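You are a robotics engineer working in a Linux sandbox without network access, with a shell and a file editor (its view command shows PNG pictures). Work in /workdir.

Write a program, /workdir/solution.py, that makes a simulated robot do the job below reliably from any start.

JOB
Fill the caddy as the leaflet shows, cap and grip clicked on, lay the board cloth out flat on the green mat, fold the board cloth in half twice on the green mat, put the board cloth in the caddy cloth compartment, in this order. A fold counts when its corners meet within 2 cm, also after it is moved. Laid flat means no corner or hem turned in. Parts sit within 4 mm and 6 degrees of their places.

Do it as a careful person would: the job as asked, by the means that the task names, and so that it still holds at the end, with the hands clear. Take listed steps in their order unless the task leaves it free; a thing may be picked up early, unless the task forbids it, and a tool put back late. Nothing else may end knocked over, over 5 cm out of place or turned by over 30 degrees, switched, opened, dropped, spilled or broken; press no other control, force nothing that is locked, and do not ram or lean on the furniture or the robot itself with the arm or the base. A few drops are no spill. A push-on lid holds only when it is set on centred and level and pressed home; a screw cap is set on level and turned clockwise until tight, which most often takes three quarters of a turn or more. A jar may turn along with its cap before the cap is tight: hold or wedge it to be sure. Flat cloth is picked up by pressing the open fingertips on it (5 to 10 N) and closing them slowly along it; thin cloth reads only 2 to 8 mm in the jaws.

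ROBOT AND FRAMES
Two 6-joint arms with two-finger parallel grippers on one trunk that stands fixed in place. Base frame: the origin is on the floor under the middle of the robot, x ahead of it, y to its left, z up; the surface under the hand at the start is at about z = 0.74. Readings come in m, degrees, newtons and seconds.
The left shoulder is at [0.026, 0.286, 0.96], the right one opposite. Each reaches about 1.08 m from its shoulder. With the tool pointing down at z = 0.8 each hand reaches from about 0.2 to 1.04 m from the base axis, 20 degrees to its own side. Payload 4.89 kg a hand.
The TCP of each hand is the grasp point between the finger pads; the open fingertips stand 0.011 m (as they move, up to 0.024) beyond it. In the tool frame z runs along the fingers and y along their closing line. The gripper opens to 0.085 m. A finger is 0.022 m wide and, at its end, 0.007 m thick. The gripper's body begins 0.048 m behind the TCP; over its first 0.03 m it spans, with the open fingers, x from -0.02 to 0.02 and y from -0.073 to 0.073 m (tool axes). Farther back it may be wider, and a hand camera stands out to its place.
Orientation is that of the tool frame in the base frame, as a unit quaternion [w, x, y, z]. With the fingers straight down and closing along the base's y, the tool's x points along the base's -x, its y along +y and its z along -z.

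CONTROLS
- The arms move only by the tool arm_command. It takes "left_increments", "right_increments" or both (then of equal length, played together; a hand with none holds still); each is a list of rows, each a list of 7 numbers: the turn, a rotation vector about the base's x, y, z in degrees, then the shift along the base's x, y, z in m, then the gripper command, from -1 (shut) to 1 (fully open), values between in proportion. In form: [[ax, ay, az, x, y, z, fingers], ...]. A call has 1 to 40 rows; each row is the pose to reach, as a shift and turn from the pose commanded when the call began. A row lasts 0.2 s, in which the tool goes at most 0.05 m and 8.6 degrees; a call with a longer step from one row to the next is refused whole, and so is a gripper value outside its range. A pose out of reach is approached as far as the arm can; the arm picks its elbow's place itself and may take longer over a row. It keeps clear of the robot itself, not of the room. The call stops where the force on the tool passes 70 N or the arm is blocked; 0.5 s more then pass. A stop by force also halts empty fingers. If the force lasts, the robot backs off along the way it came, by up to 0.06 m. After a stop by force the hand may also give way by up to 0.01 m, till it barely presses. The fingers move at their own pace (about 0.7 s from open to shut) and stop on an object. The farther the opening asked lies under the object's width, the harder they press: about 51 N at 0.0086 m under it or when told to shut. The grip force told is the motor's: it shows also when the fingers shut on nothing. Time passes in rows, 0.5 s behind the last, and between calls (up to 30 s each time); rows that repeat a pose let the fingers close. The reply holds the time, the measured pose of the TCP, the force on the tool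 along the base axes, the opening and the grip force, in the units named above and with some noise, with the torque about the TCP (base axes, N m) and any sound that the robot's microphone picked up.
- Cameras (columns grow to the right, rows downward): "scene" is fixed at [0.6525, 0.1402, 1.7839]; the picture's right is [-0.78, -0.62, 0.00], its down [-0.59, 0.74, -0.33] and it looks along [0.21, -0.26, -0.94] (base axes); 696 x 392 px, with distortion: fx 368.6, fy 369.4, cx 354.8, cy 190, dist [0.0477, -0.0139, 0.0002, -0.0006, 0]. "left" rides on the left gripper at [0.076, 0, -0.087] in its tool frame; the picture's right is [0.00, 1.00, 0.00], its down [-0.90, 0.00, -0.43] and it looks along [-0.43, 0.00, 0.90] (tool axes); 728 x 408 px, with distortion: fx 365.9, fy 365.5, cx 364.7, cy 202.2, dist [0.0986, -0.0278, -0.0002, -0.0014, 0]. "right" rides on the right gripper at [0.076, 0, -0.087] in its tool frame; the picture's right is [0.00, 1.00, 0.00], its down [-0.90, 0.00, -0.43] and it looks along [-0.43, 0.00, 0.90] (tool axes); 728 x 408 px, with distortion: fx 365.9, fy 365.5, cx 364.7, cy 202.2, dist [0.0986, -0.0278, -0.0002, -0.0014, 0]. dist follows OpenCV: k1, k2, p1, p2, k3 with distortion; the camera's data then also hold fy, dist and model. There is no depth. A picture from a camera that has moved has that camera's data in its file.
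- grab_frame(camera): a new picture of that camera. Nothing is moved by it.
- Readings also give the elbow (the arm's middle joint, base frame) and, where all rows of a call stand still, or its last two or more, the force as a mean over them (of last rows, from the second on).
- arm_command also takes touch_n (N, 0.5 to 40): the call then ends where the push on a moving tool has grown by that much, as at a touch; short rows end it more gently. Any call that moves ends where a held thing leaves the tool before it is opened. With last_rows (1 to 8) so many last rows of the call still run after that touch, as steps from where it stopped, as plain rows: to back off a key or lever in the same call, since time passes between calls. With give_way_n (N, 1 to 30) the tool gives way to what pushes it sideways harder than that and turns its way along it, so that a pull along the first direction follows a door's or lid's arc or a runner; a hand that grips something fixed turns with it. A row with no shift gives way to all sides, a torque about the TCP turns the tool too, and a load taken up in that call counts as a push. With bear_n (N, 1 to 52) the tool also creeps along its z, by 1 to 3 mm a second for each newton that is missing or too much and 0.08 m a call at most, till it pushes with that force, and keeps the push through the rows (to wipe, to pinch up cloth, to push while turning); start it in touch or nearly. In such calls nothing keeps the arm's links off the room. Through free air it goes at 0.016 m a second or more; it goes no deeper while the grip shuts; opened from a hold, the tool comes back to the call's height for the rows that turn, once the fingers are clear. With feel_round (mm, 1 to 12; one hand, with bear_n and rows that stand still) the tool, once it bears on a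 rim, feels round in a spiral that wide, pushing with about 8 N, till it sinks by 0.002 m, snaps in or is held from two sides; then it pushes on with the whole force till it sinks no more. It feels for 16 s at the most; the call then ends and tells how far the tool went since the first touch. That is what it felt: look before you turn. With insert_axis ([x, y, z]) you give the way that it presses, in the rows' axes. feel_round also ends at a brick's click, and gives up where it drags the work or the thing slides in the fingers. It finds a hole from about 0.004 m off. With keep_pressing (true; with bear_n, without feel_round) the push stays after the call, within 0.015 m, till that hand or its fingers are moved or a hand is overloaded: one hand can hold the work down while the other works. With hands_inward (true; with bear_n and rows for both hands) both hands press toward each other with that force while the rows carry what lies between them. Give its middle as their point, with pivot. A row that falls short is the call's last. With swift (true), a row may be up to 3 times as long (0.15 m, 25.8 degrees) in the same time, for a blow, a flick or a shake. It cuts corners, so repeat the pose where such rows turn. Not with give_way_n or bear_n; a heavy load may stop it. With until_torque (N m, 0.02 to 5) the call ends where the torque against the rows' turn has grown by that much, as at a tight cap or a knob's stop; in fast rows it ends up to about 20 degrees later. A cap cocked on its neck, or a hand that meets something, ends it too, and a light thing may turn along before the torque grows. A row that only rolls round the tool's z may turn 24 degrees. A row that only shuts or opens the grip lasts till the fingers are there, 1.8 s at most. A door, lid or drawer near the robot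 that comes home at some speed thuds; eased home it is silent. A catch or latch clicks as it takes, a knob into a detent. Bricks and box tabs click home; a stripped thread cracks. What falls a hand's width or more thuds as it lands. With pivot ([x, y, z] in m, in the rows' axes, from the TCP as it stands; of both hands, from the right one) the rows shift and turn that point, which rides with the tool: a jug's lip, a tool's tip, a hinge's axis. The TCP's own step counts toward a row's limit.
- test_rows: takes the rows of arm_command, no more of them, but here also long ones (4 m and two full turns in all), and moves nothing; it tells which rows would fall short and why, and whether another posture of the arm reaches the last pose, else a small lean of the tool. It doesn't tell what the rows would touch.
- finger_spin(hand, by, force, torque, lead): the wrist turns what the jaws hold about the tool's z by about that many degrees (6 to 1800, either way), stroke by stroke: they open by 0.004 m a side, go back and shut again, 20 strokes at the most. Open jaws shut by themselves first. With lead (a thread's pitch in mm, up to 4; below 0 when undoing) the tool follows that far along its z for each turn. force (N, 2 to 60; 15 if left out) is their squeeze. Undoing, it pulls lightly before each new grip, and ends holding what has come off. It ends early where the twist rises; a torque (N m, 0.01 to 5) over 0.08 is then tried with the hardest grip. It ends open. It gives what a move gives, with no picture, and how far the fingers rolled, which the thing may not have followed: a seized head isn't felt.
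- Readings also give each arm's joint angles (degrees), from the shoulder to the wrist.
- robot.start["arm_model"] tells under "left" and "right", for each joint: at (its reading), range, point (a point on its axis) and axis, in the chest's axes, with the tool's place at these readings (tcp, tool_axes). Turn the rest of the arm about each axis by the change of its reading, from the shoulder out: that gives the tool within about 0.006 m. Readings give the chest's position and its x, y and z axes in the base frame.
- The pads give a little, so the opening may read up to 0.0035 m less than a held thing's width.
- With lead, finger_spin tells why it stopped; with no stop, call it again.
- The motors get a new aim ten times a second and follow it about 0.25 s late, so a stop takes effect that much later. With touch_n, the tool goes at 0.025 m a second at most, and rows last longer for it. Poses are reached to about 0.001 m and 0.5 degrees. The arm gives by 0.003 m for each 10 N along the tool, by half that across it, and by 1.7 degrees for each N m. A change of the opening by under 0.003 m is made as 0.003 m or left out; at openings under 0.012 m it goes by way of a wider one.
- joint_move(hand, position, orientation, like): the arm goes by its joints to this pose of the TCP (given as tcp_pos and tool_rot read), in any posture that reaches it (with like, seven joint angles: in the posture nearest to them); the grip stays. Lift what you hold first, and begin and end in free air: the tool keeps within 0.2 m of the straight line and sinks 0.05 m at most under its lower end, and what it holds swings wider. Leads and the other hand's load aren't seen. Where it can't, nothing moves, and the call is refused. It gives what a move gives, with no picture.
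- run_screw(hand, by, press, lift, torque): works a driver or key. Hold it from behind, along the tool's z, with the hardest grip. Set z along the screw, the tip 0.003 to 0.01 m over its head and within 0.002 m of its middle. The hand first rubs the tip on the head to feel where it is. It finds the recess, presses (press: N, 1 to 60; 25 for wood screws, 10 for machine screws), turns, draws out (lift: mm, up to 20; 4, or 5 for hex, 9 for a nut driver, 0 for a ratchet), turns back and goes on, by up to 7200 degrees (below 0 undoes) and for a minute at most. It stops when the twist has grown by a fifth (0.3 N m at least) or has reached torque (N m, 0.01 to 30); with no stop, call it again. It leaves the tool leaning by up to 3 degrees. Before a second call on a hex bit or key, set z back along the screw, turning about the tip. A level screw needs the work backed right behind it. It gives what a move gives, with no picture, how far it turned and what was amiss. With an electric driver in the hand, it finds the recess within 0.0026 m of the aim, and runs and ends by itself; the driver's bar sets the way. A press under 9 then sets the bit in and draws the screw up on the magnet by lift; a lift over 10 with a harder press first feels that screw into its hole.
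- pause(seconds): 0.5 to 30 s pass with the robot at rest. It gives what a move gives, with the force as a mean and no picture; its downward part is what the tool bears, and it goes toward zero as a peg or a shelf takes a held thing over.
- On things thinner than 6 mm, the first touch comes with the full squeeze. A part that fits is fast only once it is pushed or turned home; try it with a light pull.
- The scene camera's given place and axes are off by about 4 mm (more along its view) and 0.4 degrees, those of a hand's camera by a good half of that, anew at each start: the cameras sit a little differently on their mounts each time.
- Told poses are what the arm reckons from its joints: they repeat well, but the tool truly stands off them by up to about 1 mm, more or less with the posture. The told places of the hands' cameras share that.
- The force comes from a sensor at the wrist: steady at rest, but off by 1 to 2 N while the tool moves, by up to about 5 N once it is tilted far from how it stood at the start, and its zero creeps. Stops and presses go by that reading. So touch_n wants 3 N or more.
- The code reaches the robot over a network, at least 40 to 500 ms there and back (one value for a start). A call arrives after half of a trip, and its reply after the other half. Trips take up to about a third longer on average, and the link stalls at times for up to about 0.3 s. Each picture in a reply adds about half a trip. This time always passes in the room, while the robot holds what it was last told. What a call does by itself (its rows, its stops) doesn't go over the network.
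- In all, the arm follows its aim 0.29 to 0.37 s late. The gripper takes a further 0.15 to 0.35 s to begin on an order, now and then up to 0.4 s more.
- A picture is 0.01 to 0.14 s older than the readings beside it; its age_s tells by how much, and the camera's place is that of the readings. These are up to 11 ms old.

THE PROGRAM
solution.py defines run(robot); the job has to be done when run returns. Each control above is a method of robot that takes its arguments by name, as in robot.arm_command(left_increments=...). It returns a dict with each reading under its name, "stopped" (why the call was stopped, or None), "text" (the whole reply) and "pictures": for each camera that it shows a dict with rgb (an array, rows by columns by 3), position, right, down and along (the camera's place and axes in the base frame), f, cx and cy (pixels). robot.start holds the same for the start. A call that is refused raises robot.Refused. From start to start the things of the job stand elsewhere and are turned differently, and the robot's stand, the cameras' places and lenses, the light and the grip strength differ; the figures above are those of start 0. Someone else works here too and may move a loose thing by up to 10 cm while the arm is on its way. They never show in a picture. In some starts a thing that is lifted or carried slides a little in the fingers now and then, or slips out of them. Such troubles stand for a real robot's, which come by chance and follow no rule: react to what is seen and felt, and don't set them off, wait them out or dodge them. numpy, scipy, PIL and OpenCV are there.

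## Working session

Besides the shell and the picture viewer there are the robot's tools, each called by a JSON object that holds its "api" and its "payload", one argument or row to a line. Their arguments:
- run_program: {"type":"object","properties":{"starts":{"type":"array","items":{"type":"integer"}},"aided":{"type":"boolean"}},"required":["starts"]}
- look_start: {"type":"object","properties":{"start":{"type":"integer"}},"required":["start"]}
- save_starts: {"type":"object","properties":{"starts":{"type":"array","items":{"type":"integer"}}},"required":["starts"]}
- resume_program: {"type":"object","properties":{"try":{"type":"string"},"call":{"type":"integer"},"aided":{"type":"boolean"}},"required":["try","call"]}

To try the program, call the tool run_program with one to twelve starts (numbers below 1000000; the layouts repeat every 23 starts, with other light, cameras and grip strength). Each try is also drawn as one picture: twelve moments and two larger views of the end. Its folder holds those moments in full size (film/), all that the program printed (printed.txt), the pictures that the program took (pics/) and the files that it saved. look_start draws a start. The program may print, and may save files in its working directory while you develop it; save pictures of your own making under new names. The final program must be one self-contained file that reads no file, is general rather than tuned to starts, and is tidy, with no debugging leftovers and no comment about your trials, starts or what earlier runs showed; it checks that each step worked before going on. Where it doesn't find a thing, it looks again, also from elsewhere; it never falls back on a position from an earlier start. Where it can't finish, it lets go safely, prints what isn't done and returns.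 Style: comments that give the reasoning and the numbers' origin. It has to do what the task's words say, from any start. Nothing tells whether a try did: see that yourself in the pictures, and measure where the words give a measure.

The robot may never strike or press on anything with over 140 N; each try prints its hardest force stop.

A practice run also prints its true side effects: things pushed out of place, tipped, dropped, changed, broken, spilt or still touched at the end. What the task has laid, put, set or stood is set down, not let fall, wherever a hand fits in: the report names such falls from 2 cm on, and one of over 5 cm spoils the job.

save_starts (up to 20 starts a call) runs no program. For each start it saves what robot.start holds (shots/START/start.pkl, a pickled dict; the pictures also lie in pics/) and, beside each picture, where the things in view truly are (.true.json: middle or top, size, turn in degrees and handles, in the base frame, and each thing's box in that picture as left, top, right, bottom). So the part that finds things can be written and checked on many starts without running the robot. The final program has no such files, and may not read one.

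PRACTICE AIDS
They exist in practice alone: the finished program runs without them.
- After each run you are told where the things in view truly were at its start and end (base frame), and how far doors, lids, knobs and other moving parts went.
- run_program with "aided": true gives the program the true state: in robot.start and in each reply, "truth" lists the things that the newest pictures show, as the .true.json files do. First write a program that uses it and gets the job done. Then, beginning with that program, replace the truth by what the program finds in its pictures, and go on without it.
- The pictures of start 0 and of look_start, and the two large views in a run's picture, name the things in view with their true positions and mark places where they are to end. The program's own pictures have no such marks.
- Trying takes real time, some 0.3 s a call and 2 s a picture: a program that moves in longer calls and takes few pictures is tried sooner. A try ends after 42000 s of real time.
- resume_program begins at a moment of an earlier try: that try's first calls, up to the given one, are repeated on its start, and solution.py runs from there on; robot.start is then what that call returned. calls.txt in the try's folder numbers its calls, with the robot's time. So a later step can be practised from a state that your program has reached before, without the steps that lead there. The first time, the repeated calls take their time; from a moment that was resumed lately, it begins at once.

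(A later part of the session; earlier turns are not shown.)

```bash
cd /workdir && for r in 035 039 046 053 054 055 061 063 065 066 067; do d=$(ls -d runs/${r}_* | head -1); echo "=== $r"; awk '/^def run/{p=1} p' $d/solution.py | grep -v '^$' | cut -c1-200 | head -22; echo '--'; cut -c1-170 $d/printed.txt | head -9; done | head -c 24000
```

```text
=== 035
def run(robot):
    b=Bot(robot); L,Rr='left','right'
    T=look_cloth(b,'left',[0.76,0.01],'fold2',0.3)
    P=T.P; y1,y0=P[:,1].max(),P[:,1].min(); ys={L:y1-0.018,Rr:y0+0.015}
    pts={h:np.array([P[abs(P[:,1]-y)<0.008,0].min(),y]) for h,y in ys.items()}
    b.go(left=([0.7,0.12,0.9],tool(-90,12))); R0={L:tool(-90,2),Rr:tool(90,7)}
    scoop(b,pts,R0,0.027,0.033); cloth(b,L,'spine')
    T0={h:tipof(b,h) for h in BASE}; m=(T0[L]+T0[Rr])/2; y=m[1]
    def pose(h,x,y,z,tilt=0):
        M=turn([0,-tilt,0]); return tips(np.array([x,y,z])+M@(T0[h]-m),M@R0[h])
    b.go(**{h:[pose(h,m[0]-0.01,y,0.752,20),pose(h,0.577,y,0.749,45)] for h in BASE},step=0.015); cloth(b)
    b.grip(left=0.06,right=0.06,n=3); b.go(**{h:pose(h,0.585,y,0.752,40) for h in BASE},step=0.01); cloth(b,L,'over')
    b.grip(left=0,right=0,n=5,hold=2); print(b.opening(L),b.opening(Rr),b.force(L),b.force(Rr)); cloth(b,L,'faces')
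    b.go(**{h:[pose(h,0.60,y,0.80,30),pose(h,0.64,y,0.87,15),pose(h,0.68,y,0.92,10)] for h in BASE},step=0.02,hold=2); c,C=cloth(b)
    cx,cy=b.thing('caddy cloth compartment')['top'][:2]
    b.go(**{h:[pose(h,cx+0.075,cy,0.92,15)] for h in BASE},step=0.03,hold=2,ease=True)
    b.go(**{h:[pose(h,cx+x,cy,z,t) for x,z,t in [(0.07,0.86,15),(0.04,0.85,15),(0.005,0.82,20),(-0.03,0.78,30),(-0.043,0.763,32)]] for h in BASE},step=0.015,hold=1)
    print(b.force(L),b.force(Rr))
    b.grip(right=0.02,left=0.02,n=2)
    b.go(**{h:(b.pos(h)+[-0.05,0,0.09],None) for h in BASE}); b.go(left=PARK[L])
    T=look_cloth(b,Rr,[cx,cy],'stowed',0.3); print(T.C.tolist(),'spread',spread(T.C))
--
   fold2 area 0.0242 open 0.28 top 0.758 sides [0.016 0.006 0.012 0.007]
left [0.0005 0.0003 0.0035] [-1.33  0.04  2.  ] [-0.04, -0.12, 0.0]
right [0.     0.0003 0.0047] [-0.14 -0.4   0.64] [0.07, 0.01, 0.0]
scooped [('left', [0.6899, 0.074, 0.7436], 0.0), ('right', [0.6976, -0.0464, 0.7446], 0.0032)]
  cloth spine [[0.826, 0.093, 0.744], [0.826, 0.087, 0.743], [0.814, 0.092, 0.743], [0.809, 0.093, 0.748]] 0.25 0.77 sides [0.017 0.006 0.013 0.007]
   ! 339.7 stopped in row 4 (left hand): the held thing left the tool; the commanded pose is now the measured one
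  cloth None [[0.81, 0.072, 0.744], [0.809, 0.068, 0.743], [0.8, 0.076, 0.743], [0.794, 0.073, 0.749]] 0.26 0.763 sides [0.017 0.004 0.012 0.009]
  cloth over [[0.81, 0.072, 0.744], [0.809, 0.068, 0.743], [0.8, 0.076, 0.743], [0.795, 0.073, 0.749]] 0.27 0.756 sides [0.016 0.004 0.012 0.008]
0.0 0.0 [-0.06  2.66  2.21] [-1.85 -2.11  1.11]
=== 039
def run(robot):
    b=Bot(robot); L,Rr='left','right'
    T=look_cloth(b,'left',[0.76,0.01],'fold2',0.3)
    P=T.P; y1,y0=P[:,1].max(),P[:,1].min(); ys={L:y1-0.020,Rr:y0+0.015}
    pts={h:np.array([P[abs(P[:,1]-y)<0.008,0].min(),y]) for h,y in ys.items()}
    b.go(left=([0.7,0.12,0.9],tool(-90,12))); R0={L:tool(-90,4),Rr:tool(90,5)}
    scoop(b,pts,R0,0.045,0.05); cloth(b,L,'held'); b.grab(Rr,'held')
    T0={h:tipof(b,h) for h in BASE}; m=(T0[L]+T0[Rr])/2; y=m[1]
    def pose(h,x,y,z,tilt=0):
        M=turn([0,-tilt,0]); return tips(np.array([x,y,z])+M@(T0[h]-m),M@R0[h])
    b.go(**{h:[pose(h,m[0]+0.01,y,0.80),pose(h,m[0]+0.03,y,0.90)] for h in BASE},step=0.02,hold=2); c,C=cloth(b,L,'hang')
    cx,cy=b.thing('caddy cloth compartment')['top'][:2]
    b.go(**{h:[pose(h,cx+0.075,cy,0.90,25)] for h in BASE},step=0.03,hold=2,ease=True)
    b.go(**{h:[pose(h,cx+x,cy,z,t) for x,z,t in [(0.075,0.86,25),(0.04,0.842,25),(0.01,0.815,20),(-0.02,0.77,10),(-0.03,0.752,3),(-0.045,0.7495,3)]] for h in BASE},step=0.012,hold=1)
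    cloth(b,L,'down'); print(b.force(L),b.force(Rr))
    n=5
    b.send({h:[(b.pos(h)+[-0.02*k/n,0,-0.002*k/n],b.rot(h)) for k in range(1,n+1)] for h in BASE},{h:[0.04*k/n for k in range(1,n+1)] for h in BASE})
    cloth(b,L,'open')
    b.go(**{h:(b.pos(h)+[0,0,0.09],None) for h in BASE}); b.go(left=PARK[L])
    T=look_cloth(b,Rr,[cx,cy],'stowed',0.3); print(T.C.tolist(),'spread',spread(T.C))
--
   fold2 area 0.0242 open 0.28 top 0.758 sides [0.016 0.006 0.012 0.007]
left 3.42 0.7457 [ 0.82 -0.3   7.2 ] [ 0.09 -0.14 -0.02] 0.017
right 3.42 0.7463 [-1.44 -1.71  7.  ] [-0.04  0.19  0.02] -0.023
right 2.82 0.7458 [-2.19 -2.72  8.43] [-0.12  0.27  0.05] -0.027
right 2.22 0.7453 [-1.92 -3.68  7.8 ] [-0.12  0.17  0.11] -0.017
right 1.62 0.7446 [-0.72 -1.69  7.58] [-0.09 -0.11  0.01] 0.017
scooped [('left', [0.7103, 0.0693, 0.7513], 0.004), ('right', [0.7151, -0.0451, 0.7442], 0.0056)]
  cloth held [[0.827, 0.09, 0.744], [0.825, 0.087, 0.743], [0.814, 0.092, 0.743], [0.809, 0.089, 0.749]] 0.21 0.776 sides [0.019 0.004 0.012 0.008]
  cloth hang [[0.756, 0.096, 0.771], [0.734, 0.098, 0.772], [0.727, 0.087, 0.763], [0.755, 0.089, 0.796]] 0.08 0.921 sides [0.026 0.022 0.016 0.043]
=== 046
def run(robot):
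    arms = Arms(robot); eyes = Eyes(arms)
    C = true_cloth(arms, 'start')
    P = orange_outline(eyes, LEFT, [0.75, 0.01]); y = (P[:, 1].max() + P[:, 1].min()) / 2; x = P[abs(P[:, 1] - y) < 0.03, 0].min(); print(x, y, P.min(0), P.max(0))
    R = tool(0); arms.move(LEFT, ([0.7, 0.05, 0.9], R))
    drag(arms, {LEFT: [x + 0.014, y]}, {LEFT: R}, {LEFT: np.array([0, -0.03, 0])}, 7, 0.06, 0.005)
    C = true_cloth(arms, 'along spine')
    drag(arms, {LEFT: [x + 0.014, y - 0.03]}, {LEFT: R}, {LEFT: np.array([-0.03, 0, 0])}, 7, 0.06, 0.005)
    C = true_cloth(arms, 'across spine')
    P = orange_outline(eyes, LEFT, [0.73, 0.01]); y = (P[:, 1].max() + P[:, 1].min()) / 2; x = P[abs(P[:, 1] - y) < 0.05, 0].max(); print(x, y, P.min(0), P.max(0))
    R = tool(0, 10); arms.move(LEFT, ([0.8, 0.0, 0.9], R))
    drag(arms, {LEFT: [x + 0.02, y]}, {LEFT: R}, {LEFT: np.array([-0.06, 0, 0])}, 4, 0.085, 0.005)
    C = true_cloth(arms, 'bulldozed', LEFT)
    P = orange_outline(eyes, LEFT, [0.7, 0.01]); print(P.min(0), P.max(0))
--
start [[0.827, 0.093, 0.744], [0.825, 0.087, 0.743], [0.814, 0.092, 0.743], [0.812, 0.09, 0.749]] 0.2800 0.7580 sides [0.016 0.006 0.012 0.007] spread 0.0161
0.6650000000000001 0.022000000000000214 [ 0.664 -0.054] [0.827 0.098]
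dragged [('left', [0.0014, -0.0281, -0.0013], [-0.73, 4.85, 6.02])] 332.1
along spine [[0.821, 0.088, 0.744], [0.822, 0.086, 0.743], [0.812, 0.092, 0.743], [0.807, 0.082, 0.75]] 0.2700 0.7570 sides [0.016 0.002 0.012 0.013] spread 0.0170
dragged [('left', [-0.0281, -0.0003, -0.0027], [4.52, -0.54, 7.04])] 341.4
across spine [[0.813, 0.08, 0.745], [0.814, 0.084, 0.743], [0.804, 0.091, 0.743], [0.798, 0.076, 0.75]] 0.2800 0.7590 sides [0.016 0.005 0.012 0.018] spread 0.0192
0.8130000000000003 0.013500000000000206 [ 0.656 -0.066] [0.813 0.093]
dragged [('left', [-0.06, 0.0004, 0.0001], [2.39, 1.09, 2.78])] 361.1
bulldozed [[0.794, 0.075, 0.757], [0.776, 0.077, 0.743], [0.765, 0.088, 0.743], [0.784, 0.072, 0.776]] 0.2200 0.7830 sides [0.022 0.023 0.016 0.041] spread 0.0413
=== 053
def run(robot):
    arms, eyes = init(robot); L, Rr = HANDS
    O = orange_outline(eyes, LEFT, [0.77, 0.01], 0.3); x, y = spine(O); print(x, y)
    G = 0.03; R = tool(0, 10); arms.gap[L] = G
    arms.move(L, edge(R, G, [x + 0.004, y], 0.85), edge(R, G, [x + 0.004, y], 0.765)); arms.move(L, edge(R, G, [x + 0.004, y], 0.735), touch_n=4)
    arms.grip({L: 0}, rows=5, hold=2, bear_n=8, insert_axis=[0, 0, -1]); print(arms.opening(L)); true_cloth(arms, 'dart', L)
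    p = arms.pos(L); arms.move(L, (p + [0, 0, 0.006], R), (p + [0.556 - x, 0, 0.004], R), step=0.012, hold=1); true_cloth(arms, 'pulled')
    arms.grip({L: 0.04}, rows=3); arms.shift(L, [0, 0, 0.1])
    O = orange_outline(eyes, LEFT, [0.64, 0.01], 0.3); x, y = spine(O); print(x, y, O.min(0), O.max(0)); true_cloth(arms, 'edge')
    pose = lambda h, x, y, z, T, g=0.: tips([x, y - SIDE[h] * 0.059, z], ry(-T) @ tool(SIDE[h] * 90, 11), g)
    y -= 0.003; arms.gap.update({L: 0.05, Rr: 0.05})
    arms.go({h: [pose(h, 0.56, y - SIDE[h] * 0.05, 0.9, 40), pose(h, 0.53, y, 0.80, 65), pose(h, 0.53, y, 0.745, 65), pose(h, 0.580, y, 0.743, 65)] for h in HANDS}, step=0.025, hold=1)
    true_cloth(arms, 'around', L)
    arms.grip({h: 0 for h in HANDS}, rows=5, hold=2); print([(arms.opening(h), arms.force(h)) for h in HANDS]); true_cloth(arms, 'faces', L)
    arms.go({h: [pose(h, 0.59, y, 0.78, 55), pose(h, 0.63, y, 0.85, 30), pose(h, 0.68, y, 0.92, 15)] for h in HANDS}, step=0.02, hold=2); true_cloth(arms, 'hang')
    cx, cy = 0.705, -0.298
    arms.go({h: pose(h, cx + 0.07, cy, 0.92, 15) for h in HANDS}, step=0.03, hold=2, ease=True)
    arms.go({h: [pose(h, cx + x, cy, z, t) for x, z, t in [(0.07, 0.87, 15), (0.04, 0.85, 15), (0.005, 0.82, 20), (-0.03, 0.78, 28), (-0.045, 0.76, 30)]] for h in HANDS}, step=0.015, hold=1); true_clo
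    arms.grip({h: 0.022 for h in HANDS}, rows=2)
    arms.go({h: [(arms.pos(h) + [-0.022, 0, 0.034], None), (arms.pos(h) + [-0.04, 0, 0.12], None)] for h in HANDS}, step=0.02); arms.move(L, PARK[L])
    O = orange_outline(eyes, Rr, [cx, cy], 0.3, 90); true_cloth(arms, 'stowed')
--
0.6950000000000002 0.011000000000000204
0.0
dart [[0.846, 0.084, 0.744], [0.846, 0.077, 0.744], [0.842, 0.078, 0.743], [0.837, 0.077, 0.748]] 0.2700 0.7580 sides [0.012 0.007 0.004 0.007] spread 0.0121
pulled [[0.847, 0.084, 0.744], [0.847, 0.077, 0.744], [0.842, 0.078, 0.743], [0.837, 0.077, 0.748]] 0.2700 0.7570 sides [0.013 0.007 0.005 0.007] spread 0.0128
0.6950000000000003 0.010000000000000203 [ 0.692 -0.067] [0.85  0.087]
edge [[0.847, 0.084, 0.744], [0.847, 0.077, 0.744], [0.842, 0.078, 0.743], [0.837, 0.077, 0.748]] 0.2700 0.7570 sides [0.013 0.007 0.005 0.007] spread 0.0128
around [[0.847, 0.084, 0.744], [0.847, 0.077, 0.744], [0.842, 0.078, 0.743], [0.837, 0.077, 0.748]] 0.2700 0.7570 sides [0.013 0.007 0.005 0.007] spread 0.0128
[(0.0, array([-0.14,  3.79,  2.73])), (0.0, array([-5.43, -3.57,  2.22]))]
faces [[0.847, 0.084, 0.744], [0.847, 0.077, 0.744], [0.842, 0.078, 0.743], [0.837, 0.077, 0.748]] 0.2700 0.7570 sides [0.013 0.007 0.005 0.007] spread 0.0128
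=== 054
def run(robot):
    arms, eyes = init(robot); L, Rr = HANDS
    O = orange_outline(eyes, LEFT, [0.77, 0.01], 0.3); x, y = spine(O); print(x, y)
    for G, F, dx, lean in ((0.055, 8, 0.004, 10), (0.055, 20, 0.004, 10), (0.08, 10, 0.004, 10), (0.08, 25, 0.004, 10), (0.06, 10, 0.004, 0), (0.06, 10, 0.012, 10)):
        R = tool(0, lean); arms.gap[L] = G; q = [x + dx + (0.011 if lean == 0 else 0), y]
        arms.move(L, edge(R, G, q, 0.80), edge(R, G, q, 0.765)); arms.move(L, edge(R, G, q, 0.735), touch_n=4)
        arms.grip({L: 0}, rows=int(G / 0.007), hold=2, bear_n=F, insert_axis=[0, 0, -1]); print(G, F, arms.opening(L)); true_cloth(arms, 'dart', L)
        if arms.opening(L) > 0.001: break
        arms.shift(L, [0, 0, 0.04])
    else: return
    p = arms.pos(L); arms.move(L, (p + [0, 0, 0.006], R), (p + [0.556 - x, 0, 0.004], R), step=0.012, hold=1); true_cloth(arms, 'pulled')
    arms.grip({L: 0.04}, rows=3); arms.shift(L, [0, 0, 0.1])
    O = orange_outline(eyes, LEFT, [0.64, 0.01], 0.3); x, y = spine(O); print(x, y, O.min(0), O.max(0)); true_cloth(arms, 'edge')
    pose = lambda h, x, y, z, T, g=0.: tips([x, y - SIDE[h] * 0.059, z], ry(-T) @ tool(SIDE[h] * 90, 11), g)
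    y -= 0.003; arms.gap.update({L: 0.05, Rr: 0.05})
    arms.go({h: [pose(h, 0.56, y - SIDE[h] * 0.05, 0.9, 40), pose(h, 0.53, y, 0.80, 65), pose(h, 0.53, y, 0.745, 65), pose(h, 0.580, y, 0.743, 65)] for h in HANDS}, step=0.025, hold=1)
    true_cloth(arms, 'around', L)
    arms.grip({h: 0 for h in HANDS}, rows=5, hold=2); print([(arms.opening(h), arms.force(h)) for h in HANDS]); true_cloth(arms, 'faces', L)
    arms.go({h: [pose(h, 0.59, y, 0.78, 55), pose(h, 0.63, y, 0.85, 30), pose(h, 0.68, y, 0.92, 15)] for h in HANDS}, step=0.02, hold=2); true_cloth(arms, 'hang')
    cx, cy = 0.705, -0.298
    arms.go({h: pose(h, cx + 0.07, cy, 0.92, 15) for h in HANDS}, step=0.03, hold=2, ease=True)
    arms.go({h: [pose(h, cx + x, cy, z, t) for x, z, t in [(0.07, 0.87, 15), (0.04, 0.85, 15), (0.005, 0.82, 20), (-0.03, 0.78, 28), (-0.045, 0.76, 30)]] for h in HANDS}, step=0.015, hold=1); true_clo
--
0.6950000000000002 0.011500000000000205
0.055 8 0.0028
dart [[0.847, 0.083, 0.745], [0.848, 0.076, 0.743], [0.844, 0.078, 0.743], [0.794, 0.08, 0.748]] 0.2300 0.7830 sides [0.053 0.007 0.004 0.05 ] spread 0.0544
pulled [[0.695, 0.1, 0.745], [0.696, 0.093, 0.744], [0.69, 0.091, 0.743], [0.64, 0.093, 0.746]] 0.2400 0.7820 sides [0.055 0.007 0.006 0.05 ] spread 0.0560
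0.5490000000000002 0.024500000000000216 [ 0.549 -0.055] [0.705 0.104]
edge [[0.696, 0.1, 0.745], [0.697, 0.094, 0.743], [0.69, 0.091, 0.743], [0.644, 0.1, 0.743]] 0.2700 0.7650 sides [0.052 0.006 0.008 0.047] spread 0.0533
around [[0.696, 0.1, 0.745], [0.697, 0.094, 0.743], [0.69, 0.091, 0.743], [0.644, 0.1, 0.743]] 0.2700 0.7650 sides [0.052 0.006 0.008 0.047] spread 0.0533
[(0.0028, array([-0.13,  4.03,  3.03])), (0.004, array([-4.77, -3.47,  2.57]))]
faces [[0.691, 0.101, 0.746], [0.696, 0.094, 0.743], [0.689, 0.092, 0.743], [0.645, 0.101, 0.745]] 0.2700 0.7670 sides [0.046 0.009 0.007 0.045] spread 0.0515
=== 055
def run(robot):
    arms, eyes = init(robot); L, Rr = HANDS
    x, y = 0.695, 0.010; G = 0.044; inside = 0.036
    pose = lambda h, x, y, z, T, g=0.: tips([x, y - SIDE[h] * 0.059, z], ry(-T) @ tool(SIDE[h] * 90, 11), g)
    arms.gap.update({h: G for h in HANDS}); xm = x + inside - G / 2; T = -3
    arms.go({h: [pose(h, xm, y - SIDE[h] * 0.05, 0.88, T, G), pose(h, xm, y, 0.80, T, G), pose(h, xm, y, 0.76, T, G)] for h in HANDS}, hold=1)
    for h in HANDS: arms.move(h, pose(h, xm, y, 0.735, T, G), touch_n=4)
    print([(tipof(arms, h), arms.force(h), arms.torque(h)) for h in HANDS]); true_cloth(arms, 'touch', L)
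    n = 8
    arms.send({h: [(arms.pos(h) + [G / 2 * min(k, n) / n * 0.9, 0, 0], arms.rot(h)) for k in range(1, n + 3)] for h in HANDS}, {h: [G * (1 - min(k, n) / n) for k in range(1, n + 3)] for h in HANDS}, b
    print([(arms.opening(h), tipof(arms, h)) for h in HANDS]); true_cloth(arms, 'pinched', L)
    xm = tipof(arms, L)[0]
    arms.go({h: [pose(h, xm + 0.01, y, 0.78, 0), pose(h, xm + 0.04, y, 0.85, 10), pose(h, xm + 0.07, y, 0.92, 15)] for h in HANDS}, step=0.02, hold=2); true_cloth(arms, 'hang', L)
    cx, cy = 0.705, -0.298
    arms.go({h: pose(h, cx + 0.07, cy, 0.92, 15) for h in HANDS}, step=0.03, hold=2, ease=True); true_cloth(arms, 'over')
    arms.go({h: [pose(h, cx + x, cy, z, t) for x, z, t in [(0.07, 0.87, 15), (0.04, 0.85, 15), (0.005, 0.82, 20), (-0.03, 0.78, 28), (-0.045, 0.76, 30)]] for h in HANDS}, step=0.015, hold=1); true_clo
    arms.grip({h: 0.022 for h in HANDS}, rows=2)
    arms.go({h: [(arms.pos(h) + [-0.022, 0, 0.034], None), (arms.pos(h) + [-0.04, 0, 0.12], None)] for h in HANDS}, step=0.02); arms.move(L, PARK[L])
    O = orange_outline(eyes, Rr, [cx, cy], 0.3, 90); true_cloth(arms, 'stowed')
--
[(array([0.7083, 0.069 , 0.7454]), array([-0.6, -0.1,  1.4]), array([ 0.05, -0.05,  0.03])), (array([ 0.709 , -0.0482,  0.7457]), array([-0.6, -0.1,  1.6]), array([-0.02,
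touch [[0.849, 0.084, 0.743], [0.848, 0.076, 0.744], [0.844, 0.078, 0.743], [0.842, 0.076, 0.748]] 0.2700 0.7570 sides [0.012 0.008 0.005 0.006] spread 0.0117
[(0.0064, array([0.7266, 0.0679, 0.7462])), (0.0072, array([ 0.727 , -0.048 ,  0.7466]))]
pinched [[0.848, 0.083, 0.745], [0.85, 0.076, 0.744], [0.844, 0.078, 0.743], [0.84, 0.076, 0.748]] 0.2400 0.7640 sides [0.011 0.007 0.006 0.007] spread 0.0110
hang [[0.831, 0.076, 0.785], [0.81, 0.077, 0.782], [0.809, 0.078, 0.78], [0.826, 0.065, 0.805]] 0.0900 0.9340 sides [0.023 0.021 0.002 0.033] spread 0.0329
over [[0.805, -0.232, 0.787], [0.785, -0.232, 0.786], [0.783, -0.23, 0.783], [0.801, -0.243, 0.808]] 0.0800 0.9370 sides [0.024 0.02  0.004 0.033] spread 0.0334
down [[0.795, -0.238, 0.745], [0.78, -0.23, 0.745], [0.77, -0.23, 0.745], [0.776, -0.245, 0.752]] 0.2500 0.7770 sides [0.021 0.017 0.01  0.018] spread 0.0262
stowed [[0.795, -0.237, 0.745], [0.78, -0.23, 0.745], [0.77, -0.229, 0.745], [0.776, -0.244, 0.753]] 0.2700 0.7660 sides [0.022 0.017 0.01  0.018] spread 0.0262
=== 061
def run(robot):
    arms, eyes = init(robot); L, Rr = HANDS
    x, y = 0.695, 0.010; G = 0.046; inside = 0.034; T = 5; R = ry(-T) @ tool(-90)
    arms.gap[L] = G; xm = x + inside - G / 2
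    arms.move(L, tips([xm, y, 0.85], R, G), tips([xm, y, 0.76], R, G), hold=1); arms.move(L, tips([xm, y, 0.735], R, G), touch_n=4)
    n = 8
    arms.send({L: [(arms.pos(L) + [(G - 0.007) / 2 * min(k, n) / n, 0, 0], R) for k in range(1, n + 3)]}, {L: [G * (1 - min(k, n) / n) for k in range(1, n + 3)]}, bear_n=8, insert_axis=[0, 0, -1])
    print(arms.opening(L), tipof(arms, L)); true_cloth(arms, 'pinched', L)
    p = arms.pos(L); arms.move(L, (p + [0, 0, 0.005], R), (p + [0.55 - x, 0, 0.003], R), step=0.012, hold=1); true_cloth(arms, 'pulled', L)
    release(arms, [-0.015, 0, 0], 0.04, hands=[L]); arms.shift(L, [0, 0, 0.1])
    O = orange_outline(eyes, LEFT, [0.64, 0.01], 0.3); x, y = spine(O); print(x, y, O.min(0), O.max(0)); true_cloth(arms, 'edge')
    pose = lambda h, x, y, z, T, g=0.: tips([x, y - SIDE[h] * 0.059, z], ry(-T) @ tool(SIDE[h] * 90, 11), g)
    y -= 0.002; arms.gap.update({L: 0.05, Rr: 0.05})
    arms.go({h: [pose(h, 0.56, y - SIDE[h] * 0.05, 0.9, 40), pose(h, 0.53, y, 0.80, 65), pose(h, 0.53, y, 0.745, 65), pose(h, 0.580, y, 0.743, 65)] for h in HANDS}, step=0.025, hold=1)
    arms.grip({h: 0 for h in HANDS}, rows=5, hold=2); print([(arms.opening(h), arms.force(h)) for h in HANDS]); true_cloth(arms, 'faces', L)
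    arms.go({h: [pose(h, 0.59, y, 0.78, 55), pose(h, 0.63, y, 0.85, 30), pose(h, 0.68, y, 0.92, 20)] for h in HANDS}, step=0.02, hold=2); true_cloth(arms, 'hang', L)
    cx, cy = 0.705, -0.298; W = 0.802
    arms.go({h: pose(h, W - 0.05, cy, 0.92, 25) for h in HANDS}, step=0.03, hold=2, ease=True)
    arms.go({h: [pose(h, x, cy, z, t) for x, z, t in [(W - 0.04, 0.875, 25), (W, 0.875, 28), (W, 0.858, 28), (W - 0.03, 0.845, 25), (W - 0.075, 0.815, 25), (W - 0.125, 0.775, 28), (W - 0.15, 0.76, 30)
    arms.grip({h: 0.022 for h in HANDS}, rows=2)
    arms.go({h: [(arms.pos(h) + [-0.02, 0, 0.034], None), (arms.pos(h) + [-0.04, 0, 0.12], None)] for h in HANDS}, step=0.02); arms.move(L, PARK[L])
    O = orange_outline(eyes, Rr, [cx, cy], 0.3, 90); true_cloth(arms, 'stowed')
--
0.0036 [0.7248 0.0094 0.743 ]
pinched [[0.85, 0.084, 0.744], [0.849, 0.076, 0.743], [0.844, 0.078, 0.743], [0.835, 0.079, 0.748]] 0.2500 0.7650 sides [0.016 0.008 0.005 0.01 ] spread 0.0163
pulled [[0.713, 0.085, 0.745], [0.714, 0.078, 0.744], [0.711, 0.08, 0.743], [0.696, 0.078, 0.749]] 0.2600 0.7710 sides [0.019 0.007 0.004 0.016] spread 0.0188
0.5630000000000002 0.012500000000000205 [ 0.558 -0.064] [0.712 0.089]
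edge [[0.713, 0.085, 0.745], [0.713, 0.078, 0.744], [0.71, 0.08, 0.743], [0.695, 0.079, 0.749]] 0.2700 0.7620 sides [0.019 0.007 0.004 0.016] spread 0.0194
[(0.0036, array([0.06, 3.62, 3.69])), (0.0036, array([-4.93, -3.53,  2.94]))]
faces [[0.712, 0.084, 0.745], [0.712, 0.078, 0.744], [0.709, 0.08, 0.743], [0.692, 0.082, 0.748]] 0.2700 0.7620 sides [0.02  0.006 0.004 0.018] spread 0.0208
hang [[0.688, 0.083, 0.787], [0.677, 0.077, 0.785], [0.675, 0.078, 0.786], [0.689, 0.079, 0.807]] 0.0600 0.9390 sides [0.02  0.013 0.002 0.025] spread 0.0253
down [[0.778, -0.225, 0.745], [0.747, -0.229, 0.745], [0.71, -0.231, 0.745], [0.759, -0.222, 0.746]] 0.2400 0.7790 sides [0.019 0.031 0.037 0.05 ] spread 0.0683
=== 063
def run(robot):
    arms, eyes = init(robot); L, H = HANDS
    x, y = 0.849, 0.008; G = 0.046; inside = 0.037; xm = x - inside + G / 2
    ori = lambda h, T, lean: ry(-T) @ tool(SIDE[h] * 90, lean)
    pose = lambda h, x, y, z, T, lean=11: tips([x, y - SIDE[h] * 0.059, z], ori(h, T, lean))
    arms.move(L, ([xm, y + 0.059, 0.88], ori(L, -5, 0)))
    scoop(arms, L, [xm, y + 0.059], ori(L, -5, 0), G, [-1, 0, 0]); x1 = tipof(arms, L)[0]
    arms.go({L: [pose(L, x1, y, 0.752, -5, 5), pose(L, x1, y, 0.752, -5, 21)], H: [([0.75, -0.25, 0.9], ori(H, -5, 5)), ([xm, y - 0.1, 0.86], ori(H, -5, 5))]})
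    scoop(arms, H, [xm, y - 0.059], ori(H, -5, 2), G, [-1, 0, 0])
    arms.go({h: [pose(h, x1 - 0.01, y, 0.78, 0), pose(h, x1 - 0.04, y, 0.85, 5), pose(h, x1 - 0.07, y, 0.92, 10)] for h in HANDS}, step=0.02, hold=2); true_cloth(arms, 'hang', L)
    cx, cy = 0.705, -0.298; W = 0.802
    arms.go({h: pose(h, W - 0.03, cy, 0.92, 25) for h in HANDS}, step=0.03, hold=2, ease=True)
    arms.go({h: [pose(h, x, cy, z, t) for x, z, t in [(W - 0.015, 0.89, 25), (W - 0.025, 0.865, 25), (W - 0.055, 0.845, 25), (W - 0.09, 0.815, 25), (W - 0.13, 0.775, 28), (W - 0.15, 0.76, 30)]] for h 
    arms.grip({h: 0.022 for h in HANDS}, rows=2)
    arms.go({h: [(arms.pos(h) + [-0.02, 0, 0.034], None), (arms.pos(h) + [-0.04, 0, 0.12], None)] for h in HANDS}, step=0.02); arms.move(L, PARK[L])
    O = orange_outline(eyes, H, [cx, cy], 0.3, 90); true_cloth(arms, 'stowed')
--
0.004 [0.8139 0.067  0.7445]
pinched [[0.815, 0.085, 0.747], [0.815, 0.076, 0.746], [0.838, 0.068, 0.743], [0.817, 0.076, 0.772]] 0.2500 0.7730 sides [0.027 0.009 0.025 0.037] spread 0.0367
0.002 [ 0.8148 -0.0512  0.7441]
pinched [[0.812, 0.085, 0.745], [0.812, 0.075, 0.747], [0.841, 0.068, 0.745], [0.814, 0.085, 0.771]] 0.2300 0.7850 sides [0.026 0.01  0.03  0.041] spread 0.0412
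hang [[0.745, 0.085, 0.919], [0.745, 0.076, 0.919], [0.842, -0.003, 0.828], [0.74, 0.081, 0.945]] 0.1300 0.9500 sides [0.027 0.009 0.155 0.176] spread 0.1765
down [[0.653, -0.221, 0.761], [0.653, -0.23, 0.76], [0.789, -0.32, 0.767], [0.64, -0.225, 0.783]] 0.2500 0.7890 sides [0.026 0.009 0.163 0.177] spread 0.1774
stowed [[0.617, -0.215, 0.758], [0.629, -0.226, 0.753], [0.79, -0.316, 0.761], [0.612, -0.218, 0.749]] 0.2900 0.7870 sides [0.011 0.017 0.185 0.204] spread 0.2035
=== 065
def run(robot):
    arms, eyes = init(robot); L, Rr = HANDS
    x, y = 0.695, 0.010; G = 0.046; inside = 0.034; T = 5; R = ry(-T) @ tool(-90)
    arms.gap[L] = G; xm = x + inside - G / 2
    arms.move(L, tips([xm, y, 0.85], R, G), tips([xm, y, 0.76], R, G), hold=1); arms.move(L, tips([xm, y, 0.735], R, G), touch_n=4)
    n = 8
    arms.send({L: [(arms.pos(L) + [(G + 0.01) / 2 * min(k, n) / n, 0, 0], R) for k in range(1, n + 3)]}, {L: [G * (1 - min(k, n) / n) for k in range(1, n + 3)]}, bear_n=8, insert_axis=[0, 0, -1])
    print(arms.opening(L), tipof(arms, L)); true_cloth(arms, 'pinched', L)
    p = arms.pos(L); arms.move(L, (p + [0, 0, 0.004], R), (p + [0.548 - x, 0, 0.002], R), step=0.012, hold=1); true_cloth(arms, 'pulled')
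    release(arms, [-0.015, 0, 0], 0.04, hands=[L]); arms.shift(L, [0, 0, 0.1])
    O = orange_outline(eyes, LEFT, [0.64, 0.01], 0.3); x, y = spine(O); print(x, y, O.min(0), O.max(0)); true_cloth(arms, 'edge')
    pose = lambda h, x, y, z, T, g=0.: tips([x, y - SIDE[h] * 0.059, z], ry(-T) @ tool(SIDE[h] * 90, 11), g)
    y -= 0.002; arms.gap.update({L: 0.05, Rr: 0.05})
    arms.go({h: [pose(h, 0.56, y - SIDE[h] * 0.05, 0.9, 40), pose(h, 0.53, y, 0.80, 65), pose(h, 0.53, y, 0.745, 65), pose(h, 0.580, y, 0.743, 65)] for h in HANDS}, step=0.025, hold=1)
    arms.grip({h: 0 for h in HANDS}, rows=5, hold=2); print([(arms.opening(h), arms.force(h)) for h in HANDS]); true_cloth(arms, 'faces')
    arms.go({h: [pose(h, 0.59, y, 0.78, 55), pose(h, 0.63, y, 0.85, 30), pose(h, 0.68, y, 0.92, 20)] for h in HANDS}, step=0.02, hold=2); true_cloth(arms, 'hang', L)
    cx, cy = 0.705, -0.298; W = 0.802
    arms.go({h: pose(h, W - 0.05, cy, 0.92, 25) for h in HANDS}, step=0.03, hold=2, ease=True)
    arms.go({h: [pose(h, x, cy, z, t) for x, z, t in [(W - 0.04, 0.887, 28), (W + 0.002, 0.887, 30)]] for h in HANDS}, step=0.012, hold=1); true_cloth(arms, 'wall', L)
    arms.go({h: [pose(h, x, cy, z, t) for x, z, t in [(W - 0.002, 0.868, 30), (W - 0.035, 0.85, 28), (W - 0.08, 0.82, 28), (W - 0.13, 0.778, 30), (W - 0.155, 0.76, 35)]] for h in HANDS}, step=0.015, h
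    arms.grip({h: 0.018 for h in HANDS}, rows=2)
    arms.go({h: [(arms.pos(h) + [-0.018, 0, 0.034], None), (arms.pos(h) + [-0.04, 0, 0.12], None)] for h in HANDS}, step=0.02); arms.move(L, PARK[L])
--
0.0036 [0.7335 0.0095 0.7433]
pinched [[0.852, 0.084, 0.743], [0.851, 0.076, 0.74
```

```bash
cd /workdir && echo == 40; awk '/^take black/{p=1} p' runs/077_start40/log.txt | cut -c1-170 | head -70; echo == 30; tail -28 runs/077_start30/log.txt | cut -c1-200
```

```text
== 40
take black pen [ 0.9445 -0.4774  0.745 ] lean 15 roll -51 [0.     0.     0.1498] 0.0128 True
  pic v031_right 177.2000
  check black pen match 0.96 views 1.00 [ 0.1 -0.2 -0. ] -1.2
    audit black pen err [-0.4  0.4 -0. ] tilt 0  
  pic v032_right 179.2000
  check black pen match 0.98 views 1.00 [ 0.2 -0.1 -0. ] 11.0
    audit black pen err [-0.2  0.2 -0. ] tilt 0  
  at [0.     0.0001 0.    ] [-0.7 -0.7  0.3]
  held 0.0155 24.6000 [-0.64 -0.75  0.38] [0.     0.0001 0.0002]
put black pen [ 0.9567 -0.1692  0.8672] roll -32 [-0.015   0.      0.1488]
  pic v033_right 189.7000
  load black pen match 0.44 views 0.44 [-0.  -0.1 -0.5]
    inhand black pen err [-0.2  0.3 -0.1] tilt 0  
  set down black pen [ 0.78   -0.4481  0.74  ] [ 0.0001  0.0003 -0.0003]
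take black pen [ 0.78   -0.4481  0.74  ] lean 15 roll -1 [0.     0.     0.1548] 0.0140 True
  pic v034_right 203.6000
  check black pen match 0.62 views 1.00 [-0.4  1.2 -0. ] -3.1
    audit black pen err [-0.4  1.1 -0. ] tilt 0  
  pic v035_right 206.0000
  check black pen match 0.70 views 1.00 [ 0.5 -0.3 -0. ] 0.1
    audit black pen err [ 0.1  0.8 -0. ] tilt 0  
  at [ 0.0003 -0.0005 -0.0001] [ 0.7 -0.3  0.2]
  held 0.0160 27.2000 [ 0.78 -0.25  0.2 ] [ 0.0003 -0.0005  0.    ]
put black pen [ 0.9569 -0.1709  0.867 ] roll -136 [-0.015   0.      0.1488]
  pic v036_right 220.9000
  load black pen match 0.15 views 0.38 [ 0.  -0.  -3.5]
    inhand black pen err [-0.4  0.3 -0.2] tilt 0  
  set down black pen [ 0.78   -0.4481  0.74  ] [ 0.      0.0001 -0.0001]
take black pen [ 0.78   -0.4481  0.74  ] lean 15 roll -1 [0.     0.     0.1548] 0.0140 True
  pic v037_right 237.6000
  check black pen match 0.59 views 1.00 [-1.1  0.3 -0. ] -0.4
    audit black pen err [ 0.  -0.1 -0. ] tilt 0  
MOVED black pen False
  pic v038_right 242.1000
  pic v039_right 246.0000
  pic v040_right 249.8000
  search black pen ['0.84/3.0', '0.48/1.0', '0.39/0.8', '0.32/1.7'] [ 0.7797 -0.4471  0.745 ] 1.0000
    audit black pen err [-0.3  0.9  5. ] tilt 0  BAD
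take black pen [ 0.7797 -0.4471  0.745 ] lean 15 roll 1 [0.     0.     0.1498] 0.0140 True
  pic v041_right 254.5000
  check black pen match 1.00 views 1.00 [-1.9 -0.5 -0. ] 0.8
    audit black pen err [-2.2  0.4  5. ] tilt 0  BAD
  pic v042_right 256.5000
  check black pen match 0.97 views 1.00 [ 0.1  0.2 -0. ] 4.4
    audit black pen err [-2.1  0.6  5. ] tilt 0  BAD
  at [-0.0004 -0.0006 -0.0001] [ 0.2 -0.5  0.7]
  held 0.0160 27.1000 [ 0.38 -0.55  0.5 ] [-0.0003 -0.0006 -0.0001]
put black pen [ 0.9573 -0.1704  0.8669] roll -134 [-0.015   0.      0.1488]
  pic v043_right 271.2000
  load black pen match 0.19 views 0.35 [-0.1 -0.   6.1]
    inhand black pen err [1.5 1.1 4.9] tilt 0  BAD
  set down black pen [ 0.78   -0.4481  0.74  ] [-0.0001  0.0003  0.005 ]
take black pen [ 0.78   -0.4481  0.74  ] lean 15 roll -0 [0.     0.     0.1548] 0.0140 True
  pic v044_right 287.5000
  check black pen match 0.59 views 1.00 [-2.9 -0.5 -0. ] -1.2
    audit black pen err [ 2.   0.9 -0. ] tilt 0  
MOVED black pen False
  pic v045_right 291.9000
  pic v046_right 295.7000
  pic v047_right 299.5000
  search black pen ['0.85/3.0', '0.37/1.5', '0.37/1.0', '0.35/1.0'] [ 0.7778 -0.4478  0.745 ] 1.0000
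    audit black pen err [-0.2  1.2  5. ] tilt 0  BAD
take black pen [ 0.7778 -0.4478  0.745 ] lean 15 roll 0 [0.     0.     0.1498] 0.0140 True
  pic v048_right 304.2000
  check black pen match 1.00 views 1.00 [-1.8 -0.4 -0. ] 2.6
    audit black pen err [-2.   0.8  5. ] tilt 0  BAD
  pic v049_right 306.3000
  check black pen match 1.00 views 1.00 [-0.3 -0.  -0. ] -3.2
    audit black pen err [-2.3  0.8  5. ] tilt 0  BAD
  at [-0.0002 -0.0002  0.0003] [ 1.  -0.4  0. ]
== 30
  pic v040_right 242.4000
  check blue pen match 1.00 views 1.00 [ 0.1  0.7 -0. ] 0.5
    audit blue pen err [ 0.3 -0.8  1. ] tilt 0  
  check caddy match 1.00 views 2.17 [0.1 0.3 0. ] 0.1
take red pen [ 0.9444 -0.4755  0.745 ] lean 15 roll -1 [0.     0.     0.1498] 0.0140 True
  pic v041_right 248.6000
  check red pen match 1.00 views 1.00 [ 0.  0. -0.] -0.8
    audit red pen err [-0.6 -1.5  0. ] tilt 0  
  pic v042_right 250.9000
  check red pen match 0.98 views 1.00 [ 0.7  0.3 -0. ] 4.5
    audit red pen err [ 0.1 -1.3  0. ] tilt 0  
  at [-0.0004 -0.0002 -0.0002] [ 1.4 -0.1  0.6]
  held 0.0156 30.9000 [1.49 0.09 0.34] [-0.0004 -0.0001 -0.    ]
put red pen [ 0.7174 -0.1757  0.867 ] roll -94 [0.     0.     0.1488]
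   ! 261.9000 heard: thud
   ! 261.9000 stopped in row 9 (right hand): the held thing left the tool; the commanded pose is now the measured one
SLIPPED red pen 261.9000 [ 0.852  -0.3546  1.0153]
  pic v043_right 267.9000
  pic v044_right 272.0000
  pic v045_right 276.1000
  search red pen ['0.57/1.0', '0.41/1.5', '0.36/2.0', '0.32/1.9'] [ 0.7684 -0.3287  0.745 ] 1.0000
  pic v046_right 280.0000
  pic v047_right 282.7000
  pic v048_right 285.4000
  pic v049_right 288.3000
  pic v050_right 296.6000
  pic v051_right 299.9000
  search red pen ['0.47/1.0', '0.28/2.0', '0.27/2.0', '0.18/2.5'] [ 0.8312 -0.3979  0.745 ] 1.0000
```

```bash
cd /workdir && echo == 44; awk '/^take bottle/{p=1} p' runs/077_start44/log.txt | grep -v "^  pic" | cut -c1-170 | head -100; echo == 34; awk '/^take cap/{p=1} p' runs/077_start34/log.txt | grep -v "^  pic"| cut -c1-200
```

```text
== 44
take bottle [ 1.0446 -0.1731  0.7395] lean 34 roll -5 [0.     0.     0.1735] 0.0124 True
  check bottle match 1.00 views 0.20 [ 0.5 -0.4  0. ] -2.5
  check bottle match 0.96 views 0.94 [-0.1  0.1  0. ] -0.1
    audit bottle err [ 1.4  0.7 -0.7] tilt 0  
  at [ 0.0002  0.     -0.0001] [-1.  -0.8  0.5]
  held 0.0392 25.0000 [-1.18 -0.63  0.81] [ 0.0001 -0.0001  0.0004]
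put bottle [ 0.8752 -0.2448  0.8227] roll -5 [0.     0.     0.1666]
  load bottle match 0.00 views 0.00 [0. 0. 0.]
    inhand bottle err [ 1.6 -0.1 -1.2] tilt 4  
  check caddy match 1.00 views 4.64 [ 0.1 -0.4  0. ] -0.2
    audit caddy err [-0.2 -0.7  0.1] tilt 1 yaw -0.4 
  check caddy match 0.98 views 2.92 [-0.9 -0.7 -0. ] 0.5
    audit caddy err [-1.1 -1.4  0.1] tilt 1 yaw 0.1 
  touch bottle [ 0.0004 -0.0007  0.0281] [ 0.  -0.9  1.7]
   ! 167.3000 the right tool went since the first touch: [-0.0011, -0.0011, -0.0012]
  felt bottle [-0.001  -0.0018  0.0268] [-0.04 -1.43  7.18] 0.0389
  check bottle match 0.00 views 0.35 [0. 0. 0.] 0.0
    audit bottle err [-129.8   -0.4   44.4] tilt 90  BAD
NOT IN PLACE bottle
  search bottle ['0.91/3.0', '0.90/3.0', '0.26/1.8', '0.00/2.3'] [ 1.0331 -0.2498  0.7579] -0.0001
    audit bottle err [-31.4   3.   -2.1] tilt 90  BAD
   found bottle [ 1.0331 -0.2498  0.7579] -0.0001
take bottle [ 1.0331 -0.2498  0.7579] lean 30 roll 169 [0.     0.     0.1571] 0.0041 True
  check bottle match 0.87 views 1.00 [ 2.2 -0.9 -0. ] -0.3
    audit bottle err [-29.2   2.3  -2.1] tilt 90  BAD
  check bottle match 0.83 views 1.00 [-0.6 -0.5 -0. ] -1.0
    audit bottle err [-29.6   2.8  -2.1] tilt 90  BAD
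  at [-0.0003  0.0007  0.0001] [-0.8 -0.9  0.3]
  held 0.0382 19.0000 [-0.88 -1.24  0.49] [-0.0004  0.0007  0.0001]
put bottle [ 0.8771 -0.2526  0.8229] roll 119 [0.     0.     0.1666]
  load bottle match 1.00 views 0.04 [ 0.   0.  -9.2]
    inhand bottle err [-1.5  2.1 29.9] tilt 178  BAD
  check caddy match 0.00 views 0.00 [0. 0. 0.] 0.0
  check caddy match 0.96 views 3.70 [-0.6 -1.4  0. ] -0.6
    audit caddy err [-0.8 -1.9  0.1] tilt 1 yaw 0.5 
  touch bottle [-0.      0.0004  0.0194] [1.7 0.1 2.3]
   ! 229.9000 the right tool went since the first touch: [-0.0024, -0.0008, -0.0001]
  felt bottle [-0.0025 -0.0008  0.0194] [ 2.04 -0.26  7.85] 0.0382
  check bottle match 0.00 views 0.00 [0. 0. 0.] 0.0
  check caddy match 0.00 views 0.00 [0. 0. 0.] 0.0
take cap [ 0.7448 -0.3383  0.74  ] lean 0 roll 0 [0.     0.     0.1555] 0.0143 True
  check cap match 1.00 views 1.00 [-0.8  0.7 -0. ] -0.5
    audit cap err [-1.   0.4 -0. ] tilt 0  
  check cap match 1.00 views 1.00 [ 0.2  0.  -0. ] 14.0
    audit cap err [-0.7  0.4 -0. ] tilt 0  
  at [-0.0001 -0.     -0.0003] [-0.3  0.4  0.2]
  held 0.0245 25.4000 [-0.32  0.3   0.13] [ 0.     -0.0003 -0.0002]
put cap [ 0.8757 -0.2477  0.8679] roll 2 [0.     0.     0.0581]
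  load cap match 0.09 views 0.21 [ 0.  -0.   1.2]
    inhand cap err [0.  0.4 0.1] tilt 0  
  set down cap [ 0.78   -0.4178  0.74  ] [-0.0002  0.0002  0.0001]
take cap [ 0.78   -0.4178  0.74  ] lean 0 roll -2 [0.     0.     0.1555] 0.0143 True
  check cap match 1.00 views 1.00 [-0.7 -0.1 -0. ] 3.3
    audit cap err [-0.7  0.1 -0. ] tilt 0  
  check cap match 1.00 views 1.00 [ 0.7  0.1 -0. ] 5.7
    audit cap err [-0.   0.2 -0. ] tilt 0  
  at [0.0001 0.0003 0.0003] [-0.2 -0.1  0.1]
  held 0.0248 25.5000 [-0.17  0.02  0.02] [0.     0.0004 0.0003]
put cap [ 0.8756 -0.2478  0.8684] roll -4 [0.     0.     0.0581]
  load cap match 0.09 views 0.22 [ 0.  -0.   0.4]
    inhand cap err [-0.3 -0.1 -0.3] tilt 0  
  set down cap [ 0.78   -0.4178  0.74  ] [ 0.0005 -0.     -0.0001]
take cap [ 0.78   -0.4178  0.74  ] lean 0 roll -2 [0.     0.     0.1555] 0.0143 True
  check cap match 1.00 views 1.00 [-0.1 -0.3 -0. ] -2.8
    audit cap err [-0.1 -0.  -0. ] tilt 0  
  check cap match 1.00 views 1.00 [ 0.2  0.3 -0. ] 19.6
    audit cap err [ 0.1  0.2 -0. ] tilt 0  
  at [-0.0003  0.0001 -0.0004] [-0.1  0.6  0.1]
  held 0.0245 25.6000 [0.06 0.72 0.26] [-0.0004  0.0002 -0.0005]
put cap [ 0.8752 -0.2478  0.8676] roll -2 [0.     0.     0.0581]
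  load cap match 0.09 views 0.21 [ 0.  -0.   1.2]
    inhand cap err [ 0.1  0.  -0.1] tilt 0  
  set down cap [ 0.78   -0.4178  0.74  ] [-0.0001 -0.0001  0.    ]
take cap [ 0.78   -0.4178  0.74  ] lean 0 roll -2 [0.     0.     0.1555] 0.0143 True
  check cap match 1.00 views 1.00 [-0.6 -0.4 -0. ] 0.3
    audit cap err [-0.6 -0.1 -0. ] tilt 0  
  check cap match 1.00 views 1.00 [-0.1 -0.1 -0. ] -11.6
    audit cap err [-0.8 -0.2 -0. ] tilt 0  
  at [-0.0007 -0.0003 -0.0006] [-0.5  0.1  0. ]
  held 0.0241 25.3000 [-0.34 -0.1   0.23] [-0.0007 -0.0003 -0.0006]
put cap [ 0.875  -0.2478  0.8675] roll -4 [0.     0.     0.0581]
  load cap match 0.14 views 0.21 [ 0. -0.  2.]
    inhand cap err [-0.3  0.8 -0.5] tilt 0  
  set down cap [ 0.78   -0.4178  0.74  ] [-0.0003  0.0005 -0.0001]
take cap [ 0.78   -0.4178  0.74  ] lean 0 roll -2 [0.     0.     0.1555] 0.0143 True
  check cap match 1.00 views 1.00 [-0.4  0.2 -0. ] 7.0
    audit cap err [-0.4 -0.5 -0. ] tilt 0  
  check cap match 1.00 views 1.00 [ 0.2  0.2 -0. ] 8.1
    audit cap err [-0.2 -0.3 -0. ] tilt 0  
  at [-0.001  -0.0003 -0.0005] [-0.4  0.3 -0.6]
  held 0.0245 25.0000 [-0.41  0.23 -0.48] [-0.001  -0.0003 -0.0005]
put cap [ 0.8747 -0.2478  0.8676] roll -0 [0.     0.     0.0581]
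  load cap match 0.09 views 0.21 [ 0.  -0.   0.9]
    inhand cap err [-0.1  0.2  0.1] tilt 0  
  set down cap [ 0.78   -0.4178  0.74  ] [0.0002 0.0002 0.    ]
take cap [ 0.78   -0.4178  0.74  ] lean 0 roll -2 [0.     0.     0.1555] 0.0143 True
  check cap match 1.00 views 1.00 [-0.2 -0.2 -0. ] 1.5
    audit cap err [-0.2  0.  -0. ] tilt 0  
  check cap match 1.00 views 1.00 [-0.1  0.1 -0. ] -19.7
    audit cap err [-0.4  0.1 -0. ] tilt 0  
== 34
take cap [ 0.966  -0.1621  0.74  ] lean 9 roll -2 [-0.015   0.      0.1555] 0.0145 True
  check cap match 1.00 views 1.00 [-0.1  0.3 -0. ] 3.0
    audit cap err [-0.1  0.1 -0. ] tilt 0  
  check cap match 1.00 views 1.00 [ 0.4  0.3 -0. ] -1.6
    audit cap err [ 0.3  0.4 -0. ] tilt 0  
  at [ 0.0009 -0.0005  0.0002] [-0.1  0.   0.4]
  held 0.0247 36.6000 [0.06 0.13 0.5 ] [ 0.0008 -0.0004  0.0001]
put cap [ 0.6864 -0.2122  0.8692] roll -1 [0.     0.     0.0585]
  load cap match 0.61 views 0.28 [-0.1  0.2 -0.6]
    inhand cap err [ 0.7  0.3 -0.2] tilt 0  
  check caddy match 0.93 views 6.18 [-0.2 -0.3 -0. ] -0.4
    audit caddy err [-0.3  0.3 -1. ] tilt 1 yaw 0.3 
  check caddy match 0.90 views 5.70 [ 0.4 -0.1 -0. ] -0.0
    audit caddy err [ 0.1  0.2 -1. ] tilt 1 yaw 0.3 
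  touch cap [ 0.0001 -0.0001  0.0247] [0.2 0.3 2. ]
   ! 244.5000 the right tool went since the first touch: [-0.0021, -0.0004, 0.0002]
  felt cap [-0.0016 -0.0004  0.0248] [-0.07 -0.09  8.13] 0.0247
  press 20 [ 0.6843 -0.212   0.8937] [ 0.38 -0.1  17.82] 0.0247
  press 36 [ 0.685  -0.2114  0.8923] [-0.43 -0.4  32.42] 0.0247
  press 52 [ 0.685  -0.212   0.8868] [-1.61 -1.64 45.97] 0.0247
  CLICK cap False [-0.0009 -0.0001  0.0176]
  check cap match 0.57 views 0.72 [-5.9  3.5  0. ] -0.5
    audit cap err [  0.9   1.1 -25. ] tilt 1  BAD
NOT IN PLACE cap
  search cap ['0.66/2.1', '0.66/2.2', '0.65/2.1', '0.51/1.8'] [ 0.687  -0.2067  0.8621] 0.9679
    audit cap err [ 0.9  2.7 -0.4] tilt 1  
   found cap [ 0.687  -0.2067  0.8621] 0.9679
take cap [ 0.687  -0.2067  0.8621] lean 3 roll 70 [-0.015  -0.08    0.0338] 0.0120 True
  check cap match 0.81 views 0.76 [-1.7 -1.3 -0. ] 11.4
    audit cap err [-0.1  1.2 -0.4] tilt 1  
  check cap match 0.82 views 0.73 [ 0.5  0.2 -0. ] -3.9
    audit cap err [ 0.1  1.5 -0.4] tilt 1  
  at [ 0.      0.     -0.0003] [ 0.4 -0.6  0.3]
  held 0.0243 28.3000 [ 0.4  -0.24  0.21] [ 0.0005 -0.0004 -0.0002]
put cap [ 0.6855 -0.2111  0.8693] roll 78 [0.     0.     0.0585]
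  load cap match 0.00 views 0.22 [0. 0. 0.]
    inhand cap err [0.4 1.  0.2] tilt 14  
   ! 288.4000 stopped in row 4 (right hand): the held thing left the tool; the commanded pose is now the measured one
SLIPPED cap 288.4000 [ 0.7802 -0.4259  0.7971]
  search cap ['1.00/3.0', '1.00/3.0', '0.65/3.0', '0.71/0.6'] [ 0.7773 -0.4253  0.7525] 0.0001
    audit cap err [-0.2  0.4 -0.5] tilt 90  
   found cap [ 0.7773 -0.4253  0.7525] 0.0001
take cap [ 0.7773 -0.4253  0.7525] lean 132 roll 74 [0.    0.    0.155] 0.1331 False
  check cap match 0.00 views 0.00 [0. 0. 0.] 0.0
  check cap match 0.00 views 0.00 [0. 0. 0.] 0.0
  at [-0.0006 -0.0001  0.0021] [1.2 5.4 3.1]
  held 0.0182 0.0000 [0.96 5.46 3.35] [-0.0001 -0.0002  0.0019]
SLIPPED cap 317.7000 [ 0.7687 -0.4525  0.961 ]
```

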